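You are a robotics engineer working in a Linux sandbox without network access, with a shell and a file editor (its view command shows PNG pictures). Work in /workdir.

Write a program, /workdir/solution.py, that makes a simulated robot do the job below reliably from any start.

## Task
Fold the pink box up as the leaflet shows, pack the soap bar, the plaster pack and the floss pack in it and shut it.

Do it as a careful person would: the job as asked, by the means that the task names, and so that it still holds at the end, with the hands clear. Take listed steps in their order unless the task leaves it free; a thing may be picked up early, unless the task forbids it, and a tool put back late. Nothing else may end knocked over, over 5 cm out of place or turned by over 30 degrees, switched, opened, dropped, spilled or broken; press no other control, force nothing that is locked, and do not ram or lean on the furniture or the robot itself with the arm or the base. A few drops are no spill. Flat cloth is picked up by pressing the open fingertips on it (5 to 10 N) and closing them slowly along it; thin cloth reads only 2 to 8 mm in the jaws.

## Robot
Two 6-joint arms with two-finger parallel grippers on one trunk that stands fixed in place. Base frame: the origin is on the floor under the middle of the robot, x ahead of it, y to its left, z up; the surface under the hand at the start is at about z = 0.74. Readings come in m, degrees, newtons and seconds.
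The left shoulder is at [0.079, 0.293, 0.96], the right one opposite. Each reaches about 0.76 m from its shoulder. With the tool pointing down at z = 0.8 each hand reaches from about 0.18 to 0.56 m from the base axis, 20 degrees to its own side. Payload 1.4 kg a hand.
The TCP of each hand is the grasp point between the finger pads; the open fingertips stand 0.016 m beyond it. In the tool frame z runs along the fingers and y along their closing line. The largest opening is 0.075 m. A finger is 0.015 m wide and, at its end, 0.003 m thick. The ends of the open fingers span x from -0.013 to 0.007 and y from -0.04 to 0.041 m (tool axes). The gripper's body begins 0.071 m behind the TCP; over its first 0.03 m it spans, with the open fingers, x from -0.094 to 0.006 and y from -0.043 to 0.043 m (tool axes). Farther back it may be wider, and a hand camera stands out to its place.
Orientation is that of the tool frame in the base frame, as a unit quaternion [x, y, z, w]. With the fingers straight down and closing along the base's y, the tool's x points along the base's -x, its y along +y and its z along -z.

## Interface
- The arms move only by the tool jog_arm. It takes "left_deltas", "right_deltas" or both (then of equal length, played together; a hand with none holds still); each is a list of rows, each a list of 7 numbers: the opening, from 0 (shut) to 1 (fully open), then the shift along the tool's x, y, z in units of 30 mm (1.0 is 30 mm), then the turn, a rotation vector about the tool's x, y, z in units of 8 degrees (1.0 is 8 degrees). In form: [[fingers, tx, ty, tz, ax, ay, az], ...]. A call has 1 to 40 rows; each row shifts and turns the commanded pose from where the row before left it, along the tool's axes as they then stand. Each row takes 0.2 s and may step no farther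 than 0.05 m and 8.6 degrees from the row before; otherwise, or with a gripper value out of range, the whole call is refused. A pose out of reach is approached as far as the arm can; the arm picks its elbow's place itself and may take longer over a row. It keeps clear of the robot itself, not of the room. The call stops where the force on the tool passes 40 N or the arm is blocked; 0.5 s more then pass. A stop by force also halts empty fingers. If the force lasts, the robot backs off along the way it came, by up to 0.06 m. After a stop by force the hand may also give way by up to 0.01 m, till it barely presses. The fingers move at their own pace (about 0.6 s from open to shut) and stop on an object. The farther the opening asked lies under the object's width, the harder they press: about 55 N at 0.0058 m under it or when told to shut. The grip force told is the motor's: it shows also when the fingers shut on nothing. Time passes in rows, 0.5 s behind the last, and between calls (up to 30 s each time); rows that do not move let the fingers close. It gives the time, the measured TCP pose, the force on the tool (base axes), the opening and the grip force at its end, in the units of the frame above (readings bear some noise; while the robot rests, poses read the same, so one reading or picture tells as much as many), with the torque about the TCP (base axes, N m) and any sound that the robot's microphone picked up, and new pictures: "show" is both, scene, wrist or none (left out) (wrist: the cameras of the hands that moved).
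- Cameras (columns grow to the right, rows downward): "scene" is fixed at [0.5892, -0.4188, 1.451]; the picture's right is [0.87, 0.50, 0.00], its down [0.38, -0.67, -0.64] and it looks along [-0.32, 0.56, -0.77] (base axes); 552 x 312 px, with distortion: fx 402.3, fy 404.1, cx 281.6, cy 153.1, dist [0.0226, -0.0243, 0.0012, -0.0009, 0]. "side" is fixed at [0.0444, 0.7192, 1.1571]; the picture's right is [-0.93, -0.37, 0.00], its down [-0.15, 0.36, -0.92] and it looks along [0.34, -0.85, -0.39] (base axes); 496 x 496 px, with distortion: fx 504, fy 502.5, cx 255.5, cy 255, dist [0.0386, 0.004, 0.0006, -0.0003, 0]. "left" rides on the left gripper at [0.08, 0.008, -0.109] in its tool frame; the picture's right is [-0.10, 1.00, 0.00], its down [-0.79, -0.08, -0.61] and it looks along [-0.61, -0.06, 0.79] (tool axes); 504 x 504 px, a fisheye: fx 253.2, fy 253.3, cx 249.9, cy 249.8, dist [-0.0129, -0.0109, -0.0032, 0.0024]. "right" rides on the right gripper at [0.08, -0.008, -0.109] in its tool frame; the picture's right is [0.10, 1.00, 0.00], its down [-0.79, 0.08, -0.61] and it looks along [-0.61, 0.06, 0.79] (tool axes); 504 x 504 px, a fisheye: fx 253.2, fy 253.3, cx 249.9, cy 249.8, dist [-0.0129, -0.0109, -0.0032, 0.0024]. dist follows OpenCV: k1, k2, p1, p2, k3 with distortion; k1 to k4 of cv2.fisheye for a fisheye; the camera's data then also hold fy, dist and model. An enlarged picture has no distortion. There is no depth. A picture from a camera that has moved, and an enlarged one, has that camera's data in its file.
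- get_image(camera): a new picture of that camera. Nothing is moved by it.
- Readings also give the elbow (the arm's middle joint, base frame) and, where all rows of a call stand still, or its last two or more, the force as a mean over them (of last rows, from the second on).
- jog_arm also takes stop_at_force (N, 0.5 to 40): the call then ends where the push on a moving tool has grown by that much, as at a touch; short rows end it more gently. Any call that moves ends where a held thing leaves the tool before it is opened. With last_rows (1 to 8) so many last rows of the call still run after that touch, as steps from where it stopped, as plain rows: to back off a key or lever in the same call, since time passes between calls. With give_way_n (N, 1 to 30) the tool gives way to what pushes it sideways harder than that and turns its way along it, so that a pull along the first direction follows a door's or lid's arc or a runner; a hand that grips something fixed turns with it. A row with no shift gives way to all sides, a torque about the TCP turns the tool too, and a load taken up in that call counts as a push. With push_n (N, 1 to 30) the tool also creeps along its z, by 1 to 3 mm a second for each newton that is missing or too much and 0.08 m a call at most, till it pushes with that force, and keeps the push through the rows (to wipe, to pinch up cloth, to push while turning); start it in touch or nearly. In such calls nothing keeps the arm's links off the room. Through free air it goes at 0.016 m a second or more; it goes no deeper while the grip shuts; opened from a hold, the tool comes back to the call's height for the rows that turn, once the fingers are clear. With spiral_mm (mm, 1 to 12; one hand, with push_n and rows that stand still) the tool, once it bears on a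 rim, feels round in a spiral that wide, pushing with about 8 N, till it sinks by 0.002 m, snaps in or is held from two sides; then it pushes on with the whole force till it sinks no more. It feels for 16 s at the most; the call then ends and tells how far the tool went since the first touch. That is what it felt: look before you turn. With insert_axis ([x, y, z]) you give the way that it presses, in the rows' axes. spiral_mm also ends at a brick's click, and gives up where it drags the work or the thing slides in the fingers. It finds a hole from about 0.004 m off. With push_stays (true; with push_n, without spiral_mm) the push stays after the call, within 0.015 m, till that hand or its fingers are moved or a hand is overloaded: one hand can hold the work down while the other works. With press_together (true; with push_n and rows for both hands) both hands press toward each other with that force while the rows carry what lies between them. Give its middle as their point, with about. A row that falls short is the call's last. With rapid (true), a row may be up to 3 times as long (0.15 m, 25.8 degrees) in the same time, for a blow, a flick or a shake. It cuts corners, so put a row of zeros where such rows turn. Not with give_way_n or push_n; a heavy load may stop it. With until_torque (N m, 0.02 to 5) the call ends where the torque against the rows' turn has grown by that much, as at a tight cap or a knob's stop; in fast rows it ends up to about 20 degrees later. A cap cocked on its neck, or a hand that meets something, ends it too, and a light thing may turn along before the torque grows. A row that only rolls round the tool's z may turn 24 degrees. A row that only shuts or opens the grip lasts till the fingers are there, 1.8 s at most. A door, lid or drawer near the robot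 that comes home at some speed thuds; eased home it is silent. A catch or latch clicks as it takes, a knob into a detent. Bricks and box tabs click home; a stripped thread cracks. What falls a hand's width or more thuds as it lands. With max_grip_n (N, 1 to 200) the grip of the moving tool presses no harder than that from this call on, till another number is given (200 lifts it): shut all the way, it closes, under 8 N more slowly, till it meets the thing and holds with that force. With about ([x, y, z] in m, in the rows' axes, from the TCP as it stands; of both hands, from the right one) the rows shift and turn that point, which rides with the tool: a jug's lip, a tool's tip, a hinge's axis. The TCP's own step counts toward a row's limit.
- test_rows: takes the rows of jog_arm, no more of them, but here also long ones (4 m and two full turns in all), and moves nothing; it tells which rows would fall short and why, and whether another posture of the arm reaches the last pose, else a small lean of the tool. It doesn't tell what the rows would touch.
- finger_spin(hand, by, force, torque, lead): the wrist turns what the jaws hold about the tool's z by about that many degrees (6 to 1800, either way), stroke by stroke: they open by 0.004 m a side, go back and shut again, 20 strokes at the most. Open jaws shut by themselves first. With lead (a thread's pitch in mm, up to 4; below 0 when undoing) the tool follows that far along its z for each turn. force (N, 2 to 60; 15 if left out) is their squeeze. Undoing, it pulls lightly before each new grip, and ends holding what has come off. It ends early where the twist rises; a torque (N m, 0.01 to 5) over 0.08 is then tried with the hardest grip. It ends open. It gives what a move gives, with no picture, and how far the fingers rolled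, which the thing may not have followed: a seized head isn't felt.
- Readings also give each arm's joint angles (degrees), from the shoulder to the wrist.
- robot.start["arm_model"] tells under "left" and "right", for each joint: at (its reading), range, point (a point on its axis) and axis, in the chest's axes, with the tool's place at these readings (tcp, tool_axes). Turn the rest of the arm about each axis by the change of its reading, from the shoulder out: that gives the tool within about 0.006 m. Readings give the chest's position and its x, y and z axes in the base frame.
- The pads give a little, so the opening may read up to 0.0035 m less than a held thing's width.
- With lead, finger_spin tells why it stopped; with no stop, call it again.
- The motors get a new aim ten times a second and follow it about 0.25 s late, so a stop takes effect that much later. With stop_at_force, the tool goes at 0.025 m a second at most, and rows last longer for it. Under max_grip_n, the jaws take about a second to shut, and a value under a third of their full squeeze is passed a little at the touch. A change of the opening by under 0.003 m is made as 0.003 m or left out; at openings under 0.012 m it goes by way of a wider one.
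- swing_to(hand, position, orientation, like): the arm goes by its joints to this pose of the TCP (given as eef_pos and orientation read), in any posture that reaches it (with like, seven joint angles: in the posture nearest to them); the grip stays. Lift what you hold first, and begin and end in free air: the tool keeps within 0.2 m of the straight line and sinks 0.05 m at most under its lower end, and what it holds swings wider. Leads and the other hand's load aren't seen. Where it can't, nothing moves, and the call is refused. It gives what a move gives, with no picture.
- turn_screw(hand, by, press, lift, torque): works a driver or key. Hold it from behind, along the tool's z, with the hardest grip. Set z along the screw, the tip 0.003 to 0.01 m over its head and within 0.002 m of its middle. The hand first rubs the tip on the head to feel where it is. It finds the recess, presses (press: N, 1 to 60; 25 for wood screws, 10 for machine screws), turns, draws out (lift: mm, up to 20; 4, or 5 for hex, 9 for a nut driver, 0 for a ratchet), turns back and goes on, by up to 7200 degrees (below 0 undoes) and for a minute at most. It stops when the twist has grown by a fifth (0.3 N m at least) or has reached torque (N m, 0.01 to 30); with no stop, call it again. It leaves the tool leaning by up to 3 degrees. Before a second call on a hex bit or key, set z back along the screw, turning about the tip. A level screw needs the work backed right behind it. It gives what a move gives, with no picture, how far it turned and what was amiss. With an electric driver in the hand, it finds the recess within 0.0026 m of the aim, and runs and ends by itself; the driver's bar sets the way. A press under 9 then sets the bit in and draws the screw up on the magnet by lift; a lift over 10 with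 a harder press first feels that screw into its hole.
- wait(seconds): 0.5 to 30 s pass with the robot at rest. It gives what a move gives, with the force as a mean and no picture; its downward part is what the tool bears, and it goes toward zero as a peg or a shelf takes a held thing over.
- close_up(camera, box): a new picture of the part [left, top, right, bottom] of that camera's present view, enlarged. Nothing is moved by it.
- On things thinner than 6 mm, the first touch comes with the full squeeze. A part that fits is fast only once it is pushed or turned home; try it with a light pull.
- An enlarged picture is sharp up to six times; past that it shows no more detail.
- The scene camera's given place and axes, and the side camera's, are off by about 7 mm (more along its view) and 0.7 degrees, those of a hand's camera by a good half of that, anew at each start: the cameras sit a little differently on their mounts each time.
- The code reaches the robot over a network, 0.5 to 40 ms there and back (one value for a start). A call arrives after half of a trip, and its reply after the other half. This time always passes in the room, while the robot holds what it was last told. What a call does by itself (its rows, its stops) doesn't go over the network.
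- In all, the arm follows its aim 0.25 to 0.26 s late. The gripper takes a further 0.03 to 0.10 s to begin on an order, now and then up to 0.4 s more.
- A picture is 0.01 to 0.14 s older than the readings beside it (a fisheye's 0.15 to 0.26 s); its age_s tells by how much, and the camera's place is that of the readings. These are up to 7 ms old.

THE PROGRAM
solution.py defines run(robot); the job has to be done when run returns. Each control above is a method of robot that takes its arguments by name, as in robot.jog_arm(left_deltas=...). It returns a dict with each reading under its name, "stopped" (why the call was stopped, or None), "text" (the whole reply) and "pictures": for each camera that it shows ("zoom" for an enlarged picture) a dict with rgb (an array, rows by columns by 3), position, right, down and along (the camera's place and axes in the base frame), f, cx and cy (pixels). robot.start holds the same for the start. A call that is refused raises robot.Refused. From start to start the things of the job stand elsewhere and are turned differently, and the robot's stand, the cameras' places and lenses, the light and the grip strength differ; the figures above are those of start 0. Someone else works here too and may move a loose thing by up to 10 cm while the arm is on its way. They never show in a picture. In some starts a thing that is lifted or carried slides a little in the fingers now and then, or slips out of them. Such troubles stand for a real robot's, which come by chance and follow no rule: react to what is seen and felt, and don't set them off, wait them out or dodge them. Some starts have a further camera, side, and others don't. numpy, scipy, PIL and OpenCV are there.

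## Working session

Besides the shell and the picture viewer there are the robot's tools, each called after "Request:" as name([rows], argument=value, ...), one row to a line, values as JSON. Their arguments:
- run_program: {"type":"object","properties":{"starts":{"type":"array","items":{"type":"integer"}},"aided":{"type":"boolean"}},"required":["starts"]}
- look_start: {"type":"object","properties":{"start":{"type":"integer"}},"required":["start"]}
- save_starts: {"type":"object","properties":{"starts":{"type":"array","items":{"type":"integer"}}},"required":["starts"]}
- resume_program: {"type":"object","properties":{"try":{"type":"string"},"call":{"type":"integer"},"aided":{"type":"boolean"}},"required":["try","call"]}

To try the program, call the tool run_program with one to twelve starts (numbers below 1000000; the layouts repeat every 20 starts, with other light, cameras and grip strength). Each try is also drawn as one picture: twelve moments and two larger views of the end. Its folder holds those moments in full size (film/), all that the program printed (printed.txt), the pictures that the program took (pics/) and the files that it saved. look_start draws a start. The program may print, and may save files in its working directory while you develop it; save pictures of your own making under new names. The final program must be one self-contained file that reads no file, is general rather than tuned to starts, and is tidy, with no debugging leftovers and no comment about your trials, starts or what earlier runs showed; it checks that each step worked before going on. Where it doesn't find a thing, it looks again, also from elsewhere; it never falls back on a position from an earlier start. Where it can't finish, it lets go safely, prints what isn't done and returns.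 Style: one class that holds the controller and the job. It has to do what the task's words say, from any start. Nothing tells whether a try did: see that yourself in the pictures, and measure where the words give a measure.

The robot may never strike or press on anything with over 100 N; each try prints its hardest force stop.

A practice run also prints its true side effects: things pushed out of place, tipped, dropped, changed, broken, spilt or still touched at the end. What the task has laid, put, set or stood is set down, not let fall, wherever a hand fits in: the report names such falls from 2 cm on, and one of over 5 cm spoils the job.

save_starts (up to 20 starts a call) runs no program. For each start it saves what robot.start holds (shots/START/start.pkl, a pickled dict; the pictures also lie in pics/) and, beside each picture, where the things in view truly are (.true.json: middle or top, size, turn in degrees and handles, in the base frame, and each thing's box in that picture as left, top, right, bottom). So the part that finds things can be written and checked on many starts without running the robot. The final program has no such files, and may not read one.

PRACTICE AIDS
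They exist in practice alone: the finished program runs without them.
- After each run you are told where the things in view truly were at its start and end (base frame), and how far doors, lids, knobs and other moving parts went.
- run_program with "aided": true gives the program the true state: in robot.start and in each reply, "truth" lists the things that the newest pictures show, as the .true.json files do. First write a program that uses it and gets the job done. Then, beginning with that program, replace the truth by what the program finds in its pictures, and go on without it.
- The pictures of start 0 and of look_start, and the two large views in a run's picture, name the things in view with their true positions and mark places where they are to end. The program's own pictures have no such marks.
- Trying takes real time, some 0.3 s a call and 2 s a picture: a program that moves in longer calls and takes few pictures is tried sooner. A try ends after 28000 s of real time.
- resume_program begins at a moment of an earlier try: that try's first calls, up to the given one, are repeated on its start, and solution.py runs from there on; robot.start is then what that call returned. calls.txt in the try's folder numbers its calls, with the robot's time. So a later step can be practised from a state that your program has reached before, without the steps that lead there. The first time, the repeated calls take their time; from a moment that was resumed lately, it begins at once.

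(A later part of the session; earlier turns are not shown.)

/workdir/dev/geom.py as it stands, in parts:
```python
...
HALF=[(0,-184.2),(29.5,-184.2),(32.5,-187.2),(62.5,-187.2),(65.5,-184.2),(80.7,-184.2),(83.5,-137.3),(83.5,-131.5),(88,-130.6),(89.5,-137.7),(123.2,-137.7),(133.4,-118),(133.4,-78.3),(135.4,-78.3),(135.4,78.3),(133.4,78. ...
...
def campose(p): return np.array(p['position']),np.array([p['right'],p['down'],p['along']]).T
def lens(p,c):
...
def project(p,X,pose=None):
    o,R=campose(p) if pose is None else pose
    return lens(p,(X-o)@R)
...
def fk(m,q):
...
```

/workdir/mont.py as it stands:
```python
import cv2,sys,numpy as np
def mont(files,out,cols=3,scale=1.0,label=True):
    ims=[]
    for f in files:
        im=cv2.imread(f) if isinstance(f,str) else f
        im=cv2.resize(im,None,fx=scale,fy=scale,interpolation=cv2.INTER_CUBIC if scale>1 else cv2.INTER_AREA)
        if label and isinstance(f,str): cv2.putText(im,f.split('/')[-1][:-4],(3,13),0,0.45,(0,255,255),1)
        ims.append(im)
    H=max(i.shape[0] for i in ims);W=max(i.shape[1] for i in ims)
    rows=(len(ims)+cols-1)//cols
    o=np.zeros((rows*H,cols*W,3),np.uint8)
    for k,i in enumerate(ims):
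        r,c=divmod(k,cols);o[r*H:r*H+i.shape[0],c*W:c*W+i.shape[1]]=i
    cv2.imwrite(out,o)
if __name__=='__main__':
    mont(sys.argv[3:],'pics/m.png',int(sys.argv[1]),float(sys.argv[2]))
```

```bash
cd /workdir
python3 - <<'E'
import pickle
log=pickle.load(open('runs/004_start11/log.pkl','rb'))
seen=set()
for t,r in log:
    k=tuple(r.keys())
    if k not in seen:
        seen.add(k)
        print('--',[x for x in k if not x.startswith(('left_','right_'))],'|',[l for l in r['text'].split('\n') if not l.startswith(('left_','right_','chest'))])
E
cat > tips.py <<'E'
import pickle,sys;sys.path.insert(0,'dev')
from geom import *
from mont import mont
ims=[]
for s in range(0,12):
    st=pickle.load(open(f'shots/{s}/start.pkl','rb'))
    for h in ('left','right')[s%2:s%2+1]:
        p=st['pictures'][h];tp=np.array(st[h+'_eef_pos']);TR=Rot.from_quat(st[h+'_orientation']).as_matrix()
        c,R=campose(p)
        if s<2: print(h,TR.T@(c-tp),(TR.T@R).T)
        im=cv2.resize(p['rgb'][200:330,150:370,::-1],None,fx=2.4,fy=2.4,interpolation=cv2.INTER_CUBIC)
        for sy in(-1,1):
            for X in([7,37.5,16],[7,40.5,16],[-4,37.5,16],[7,37.5,-15],[7,45,-15]):
                u=project(p,tp+TR@(np.array(X)*[1,sy,1]/1000));cv2.circle(im,(int((u[0]-150+.5)*2.4),int((u[1]-200+.5)*2.4)),1,(0,255,0),-1)
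        ims.append(im)
mont(ims[:6],'pics/m.png',3,1)
E
python3 tips.py
```

```text
-- ['stopped', 'text', 'time', 'chest position', 'chest axes', 'truth', 'pictures', 'arm_model'] | ['time: 0.0']
-- ['stopped', 'text', 'time', "left joints allow a turn about the tool's z of", 'chest position', 'chest axes', 'truth', 'pictures'] | ['time: 2.2', "left joints allow a turn about the tool's z of: [100.0, -150.0]"]
-- ['stopped', 'text', 'time', "right joints allow a turn about the tool's z of", 'chest position', 'chest axes', 'truth', 'pictures'] | ['time: 4.1', "right joints allow a turn about the tool's z of: [150.0, -100.0]"]
-- ['stopped', 'text', '1.50 times; it has an f, cx and cy of its own', 'truth', 'pictures'] | ['1.50 times; it has an f, cx and cy of its own']
-- ['stopped', 'text', '2.75 times; it has an f, cx and cy of its own', 'truth', 'pictures'] | ['2.75 times; it has an f, cx and cy of its own']
-- ['stopped', 'text', '2.72 times; it has an f, cx and cy of its own', 'truth', 'pictures'] | ['2.72 times; it has an f, cx and cy of its own']
-- ['stopped', 'text', '2.71 times; it has an f, cx and cy of its own', 'truth', 'pictures'] | ['2.71 times; it has an f, cx and cy of its own']
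-- ['stopped', 'text', 'time', 'left hand out of reach, approached as far as the arm can', "left joints allow a turn about the tool's z of", 'chest position', 'chest axes', 'truth', 'pictures'] | ['time: 18.6', 'left hand out of reach, approached as far as the arm can: row 6 (row 6: joint 4 at its end (1 is at the shoulder); short by 0.021 m and 7.0 degrees)', "left joints allow a turn about the tool's z of: [10.0, -90.0]"]
-- ['stopped', 'text', 'time', 'right hand out of reach, approached as far as the arm can', "right joints allow a turn about the tool's z of", 'chest position', 'chest axes', 'truth', 'pictures'] | ['time: 67.8', "right hand out of reach, approached as far as the arm can: row 14 (row 14: the arm can't take that pose from this posture; short by 0.007 m and 1.0 degrees)", "right joints allow a turn about the tool's z of: [0.0, -10.0]"]
-- ['stopped', 'text', 'time', "right joints allow a turn about the tool's z of", 'chest position', 'chest axes', 'stops so far', 'stopped in row 10 (right hand)', 'truth', 'pictures'] | ['time: 96.3', "right joints allow a turn about the tool's z of: [190.0, -50.0]", 'stops so far: 1, the hardest at 40 N', 'stopped in row 10 (right hand): the force on the tool passed its limit at 40 N (the readings are from after the stop); the commanded pose is now the measured one']
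-- ['stopped', 'text', 'time', 'right hand out of reach, approached as far as the arm can', "right joints allow a turn about the tool's z of", 'chest position', 'chest axes', 'stops so far', 'truth', 'pictures'] | ['time: 98.5', 'right hand out of reach, approached as far as the arm can: row 8 (row 8: joint 6 at its end (1 is at the shoulder); short by 0.008 m and 6.0 degrees)', "right joints allow a turn about the tool's z of: [250.0, 0.0]", 'stops so far: 1, the hardest at 40 N']
-- ['stopped', 'text', 'time', "right joints allow a turn about the tool's z of", 'chest position', 'chest axes', 'stops so far', 'stopped in row 6 (right hand)', 'truth', 'pictures'] | ['time: 100.0', "right joints allow a turn about the tool's z of: [230.0, -20.0]", 'stops so far: 2, the hardest at 40 N', 'stopped in row 6 (right hand): the force on the tool passed its limit at 40 N (the readings are from after the stop); the commanded pose is now the measured one']
-- ['stopped', 'text', 'time', "right joints allow a turn about the tool's z of", 'chest position', 'chest axes', 'stops so far', 'truth', 'pictures'] | ['time: 102.4', "right joints allow a turn about the tool's z of: [150.0, -90.0]", 'stops so far: 2, the hardest at 40 N']
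left [ 0.08   0.008 -0.109] [[-0.098  0.995  0.003]
 [-0.786 -0.075 -0.613]
 [-0.61  -0.063  0.79 ]]
right [ 0.08  -0.007 -0.109] [[ 0.096  0.995  0.   ]
 [-0.786  0.076 -0.613]
 [-0.61   0.059  0.79 ]]
```

View /workdir/pics/m.png

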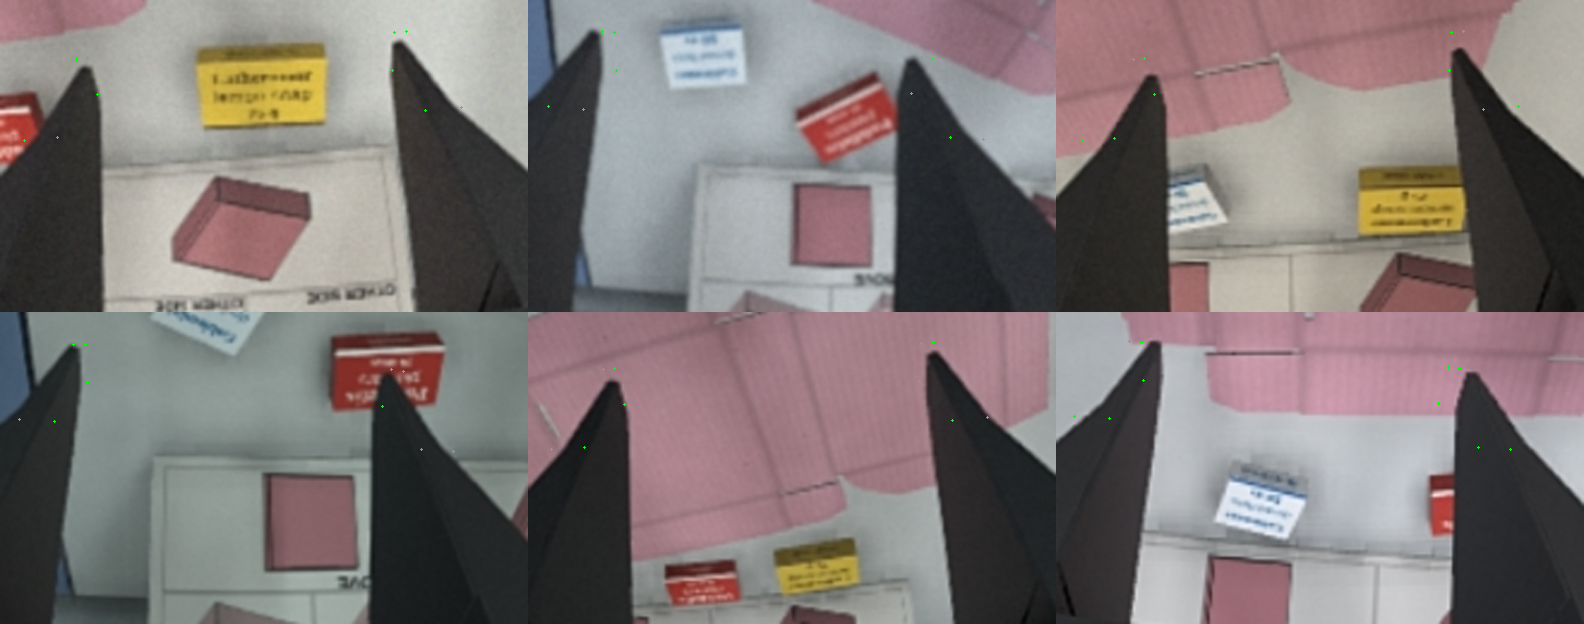

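```bash
cd /workdir && cat > tips2.py <<'E'
import pickle,sys;sys.path.insert(0,'dev')
from geom import *
from mont import mont
def tip(p,u,d):
    n=np.array([-d[1],d[0]]);s=np.arange(-26,16,0.25);t=np.arange(-18,18,0.25)
    q=u+s[:,None,None]*d+t[None,:,None]*n
    v=map_coordinates(p['rgb'].max(-1).astype(np.float32),[q[...,1],q[...,0]],order=1)
    lo,hi=np.percentile(v,[4,70]);m=(v<(lo+hi)/2).astype(np.uint8)
    k,lab=cv2.connectedComponents(m);j=np.bincount(lab[0][lab[0]>0]).argmax();m=lab==j
    top=np.nonzero(m.any(1))[0].max();rows=slice(top-12,top-4)
    return u+s[top]*d+(m[rows]*t).sum()/m[rows].sum()*n
def ray(p,u):
    r=least_squares(lambda a:lens(p,np.r_[a,1])-u,[0,0]).x;v=np.r_[r,1];return v/np.linalg.norm(v)
for h in('left','right'):
    out=[];ms=[]
    for s in range(20):
        st=pickle.load(open(f'shots/{s}/start.pkl','rb'))
        p=st['pictures'][h];tp=np.array(st[h+'_eef_pos']);TR=Rot.from_quat(st[h+'_orientation']).as_matrix();c,R=campose(p)
        ms.append(np.r_[TR.T@(c-tp)*1000,Rot.from_matrix(TR.T@R).as_rotvec(degrees=True)])
        U=[]
        for sy in(-1,1):
            u=project(p,tp+TR@[.006,sy*.0385,.015]);d=u-project(p,tp+TR@[.006,sy*.0395,.005]);d/=np.linalg.norm(d)
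            U.append(tip(p,u,d))
        r=[TR.T@R@ray(p,u) for u in U];c=TR.T@(c-tp)
        X=least_squares(lambda X:np.concatenate([np.cross(X+[0,sy*.0387,0]-c,a) for sy,a in zip((-1,1),r)]),[0,0,.016])
        out.append(np.r_[X.x*1000,np.sqrt(2*X.cost)*1000])
    out=np.array(out);print(h,np.mean(ms,0),np.std(ms,0));print(out.T.round(1));print(np.median(out,0),out.mean(0),out.std(0))
ims=[]
for s,cam in((0,'side'),(1,'scene'),(6,'scene'),(0,'scene')):
    st=pickle.load(open(f'shots/{s}/start.pkl','rb'));p=st['pictures'][cam];im=cv2.resize(p['rgb'][...,::-1],None,fx=1.5,fy=1.5)
    for z in(0.893,0.863):
        P=np.array([[-.12,-.42,z],[.15,-.42,z],[.15,.42,z],[-.12,.42,z]])
        for a,b in zip(P,np.roll(P,1,0)):
            for u in project(p,np.linspace(a,b,60)):
                if abs(u).max()<1e3: cv2.circle(im,(int(u[0]*1.5),int(u[1]*1.5)),1,(0,255,0) if z>.88 else (0,255,255),-1)
    ims.append(im[-468:])
mont(ims,'pics/m.png',2,1)
E
python3 tips2.py
```

```text
left [  80.111    7.899 -108.794  -28.438  -31.35    91.742] [0.221 0.233 0.212 0.08  0.098 0.083]
[[ 2.3  4.3 -1.1  8.2  3.9  6.6 -4.1  5.3  3.2  0.8  3.7  0.4 -6.3  1.6  3.   2.9  6.3 -0.1 11.1 -4.7]
 [-0.1 -3.   1.2  0.   1.   1.7 -2.9  1.6 -2.9  0.   1.   0.5  6.8 -1.5 -2.2 -1.2 -0.2 -3.8  0.7 -0.2]
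 [19.  16.1 20.5 20.5 15.2 20.9 15.4 12.8 17.4 19.1 14.9 18.4 40.4 14.9 26.4 19.3 11.2 16.5 18.7 20.7]
 [ 0.   0.5  0.2  0.3  0.6  0.   1.5  0.1  0.   0.5  0.1  0.2  0.8  0.1  0.1  0.3  0.4  0.8  0.1  0.4]]
[ 2.944 -0.064 18.525  0.212] [ 2.377 -0.167 18.92   0.346] [4.207 2.281 5.924 0.352]
right [  80.059   -7.754 -109.177  -30.544  -27.713   81.083] [0.336 0.385 0.134 0.073 0.073 0.081]
[[18.1  5.3  0.9  4.1 10.9  5.6  4.1 12.9  5.5  4.3 -0.6  7.6 14.6  1.5  3.9  3.8  2.4  9.7  4.3  5.3]
 [-1.1 -3.8 -2.3 -2.  -2.1  4.9  2.   1.3  2.   2.9 -3.6 -2.8 -4.6  1.6 -1.   1.  -1.8  2.8  3.4  0.6]
 [ 6.5 17.7 19.1 18.8 15.9 18.  16.1 11.3 14.1 22.8 16.8 18.4  5.1 15.  17.8 14.7 15.5 15.2 14.1 15.4]
 [ 7.3  0.5  0.5  0.2  0.3  0.7  0.2  0.1  0.3  0.2  0.3  0.3  5.9  0.3  0.3  0.1  0.2  0.1  0.4  0.2]]
[ 4.796 -0.219 15.711  0.279] [ 6.21  -0.125 15.411  0.923] [4.651 2.644 3.962 1.911]
```

View /workdir/pics/m.png

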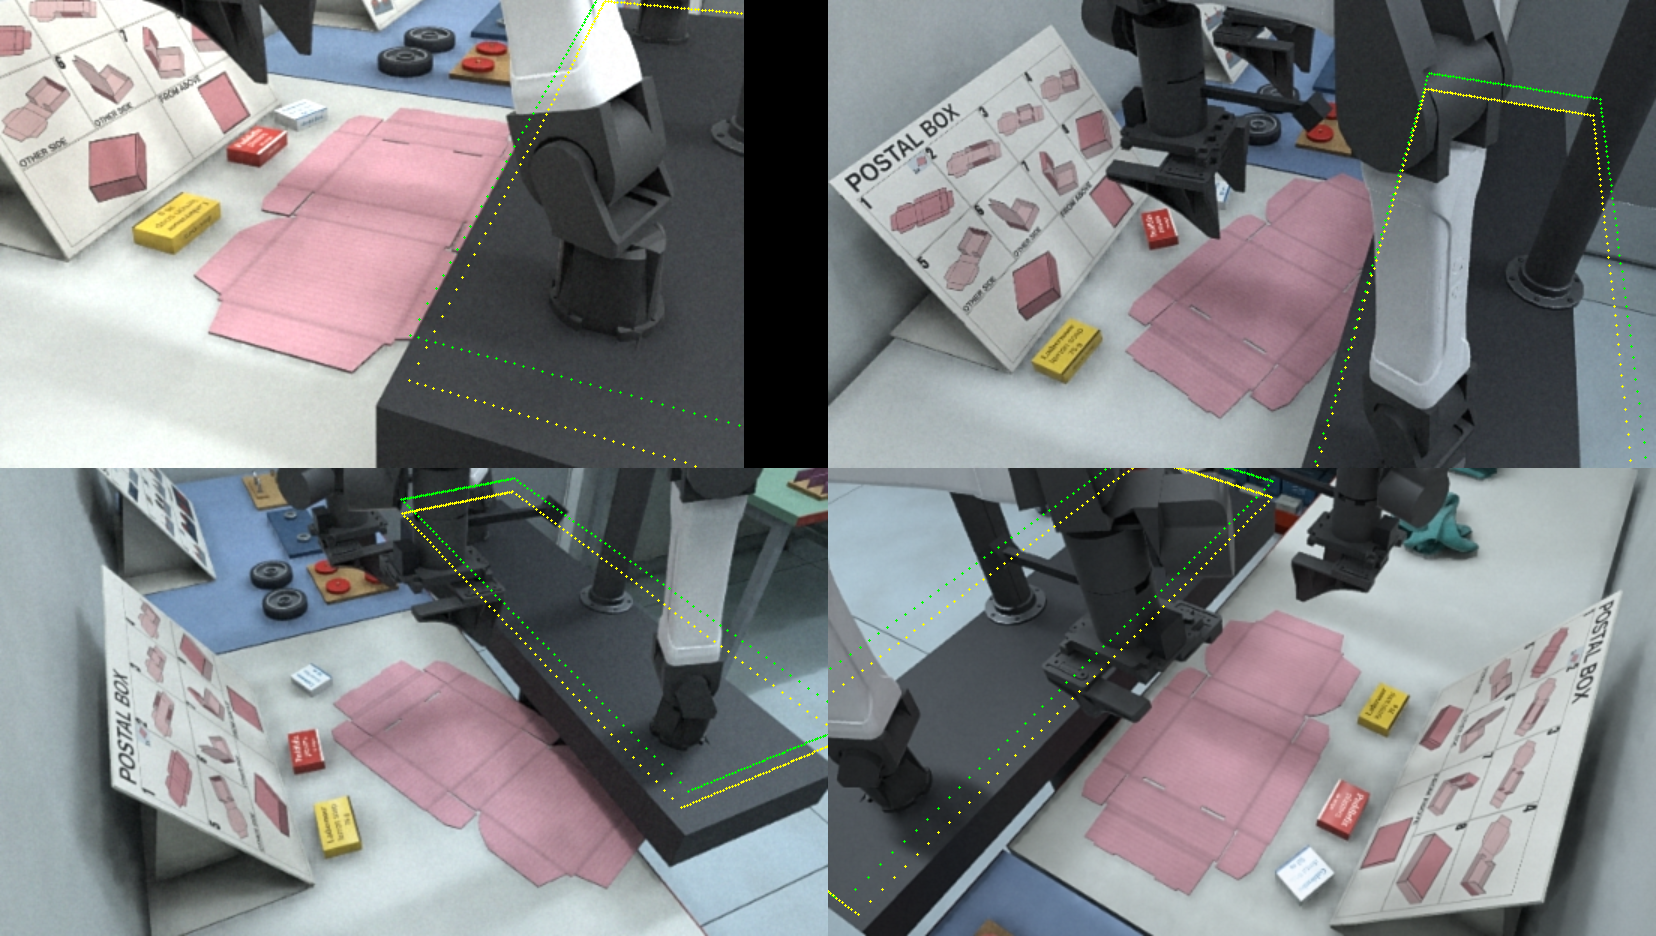

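```bash
cd /workdir && cat > tri.py <<'E'
import pickle,sys;sys.path.insert(0,'dev')
from geom import *
def P(s,c): return pickle.load(open(f'shots/{s}/start.pkl','rb'))['pictures'][c]
obs=[(P(6,'scene'),(456.7,242.7)),(P(0,'side'),(251.3,454.7)),(P(7,'scene'),(990-552,880-624)),(P(3,'scene'),(415,509-312)),(P(11,'scene'),(1580-1104,1153-936))]
r=least_squares(lambda X:np.concatenate([project(p,X)-u for p,u in obs]),[.15,.42,.88],loss='soft_l1');print(r.x,r.fun)
r2=least_squares(lambda z:project(obs[0][0],np.r_[r.x[:2],z])-(447.3,265.3),[.85]);print(r2.x,r2.fun)
E
python3 tri.py; python3 -c "
import cv2
from mont import mont
mont([f'shots/{s}/pics/000_{c}.png' for s,c in((1,'side'),(7,'side'),(13,'side'),(19,'side'),(13,'scene'),(16,'scene'),(19,'scene'),(15,'scene'))],'pics/m.png',4,0.8)"
```

```text
[0.169 0.418 0.837] [-16.255  -4.305   0.753  -0.388   0.098   2.867 -59.856  17.682  18.202  14.186]
[0.775] [-15.713  -6.98 ]
```

View /workdir/pics/m.png

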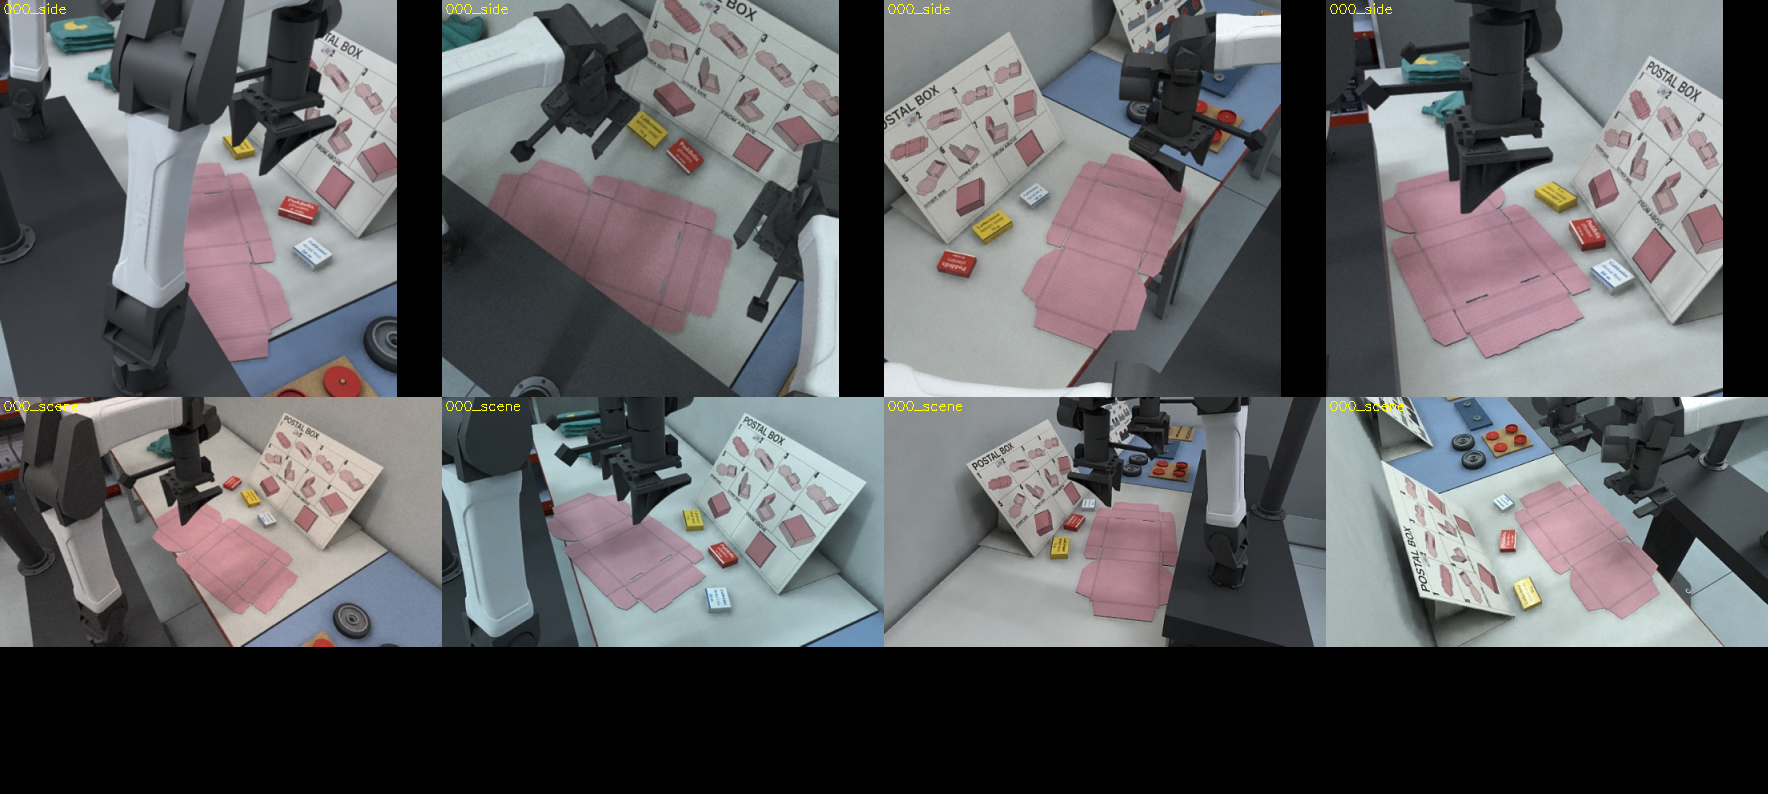

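```bash
cd /workdir && cat > tri.py <<'E'
import pickle,sys;sys.path.insert(0,'dev')
from geom import *
from mont import mont
def P(s,c): return pickle.load(open(f'shots/{s}/start.pkl','rb'))['pictures'][c]
def ray(p,u):
    r=least_squares(lambda a:lens(p,np.r_[a,1])-u,[0,0]).x;v=np.r_[r,1];return campose(p)[1]@v/np.linalg.norm(v)
log=pickle.load(open('runs/003_start0/log.pkl','rb'));z=[r['pictures']['zoom'] for t,r in log if t=='zoom']
def line(p,u,name):
    d=ray(p,np.array(u));o=p['position'];print(name,[(zz,(o+d*(zz-o[2])/d[2])[:2].round(3).tolist()) for zz in(0.80,.82,.84,0.86,.88,.9)])
line(z[-3],((1135-908)/.9,(1010-908)/.9),'wrist top');line(z[-3],((1135-908)/.9,(1040-908)/.9),'wrist bot')
line(P(0,'side'),(251.3,454.7),'s0 corner');line(P(6,'scene'),(456.7,242.7),'s6 top');line(P(6,'scene'),(447.3,265.3),'s6 bot');line(P(7,'side'),((600-442)/.8,270/.8),'s7')
line(P(19,'scene'),((1165-884)/.8,(622-397)/.8),'s19')
E
python3 tri.py
```

```text
wrist top [(0.8, [0.156, 0.262]), (0.82, [0.16, 0.261]), (0.84, [0.164, 0.261]), (0.86, [0.168, 0.261]), (0.88, [0.172, 0.26]), (0.9, [0.176, 0.26])]
wrist bot [(0.8, [0.167, 0.261]), (0.82, [0.17, 0.26]), (0.84, [0.173, 0.26]), (0.86, [0.175, 0.26]), (0.88, [0.178, 0.26]), (0.9, [0.181, 0.26])]
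s0 corner [(0.8, [0.184, 0.384]), (0.82, [0.176, 0.402]), (0.84, [0.168, 0.421]), (0.86, [0.161, 0.44]), (0.88, [0.153, 0.459]), (0.9, [0.145, 0.478])]
s6 top [(0.8, [0.121, 0.42]), (0.82, [0.136, 0.429]), (0.84, [0.152, 0.438]), (0.86, [0.167, 0.446]), (0.88, [0.182, 0.455]), (0.9, [0.198, 0.464])]
s6 bot [(0.8, [0.17, 0.451]), (0.82, [0.183, 0.458]), (0.84, [0.197, 0.466]), (0.86, [0.211, 0.474]), (0.88, [0.225, 0.481]), (0.9, [0.239, 0.489])]
s7 [(0.8, [0.19, 0.055]), (0.82, [0.189, 0.052]), (0.84, [0.188, 0.049]), (0.86, [0.188, 0.046]), (0.88, [0.187, 0.043]), (0.9, [0.186, 0.04])]
s19 [(0.8, [0.16, 0.405]), (0.82, [0.159, 0.421]), (0.84, [0.159, 0.437]), (0.86, [0.158, 0.453]), (0.88, [0.157, 0.469]), (0.9, [0.156, 0.485])]
```

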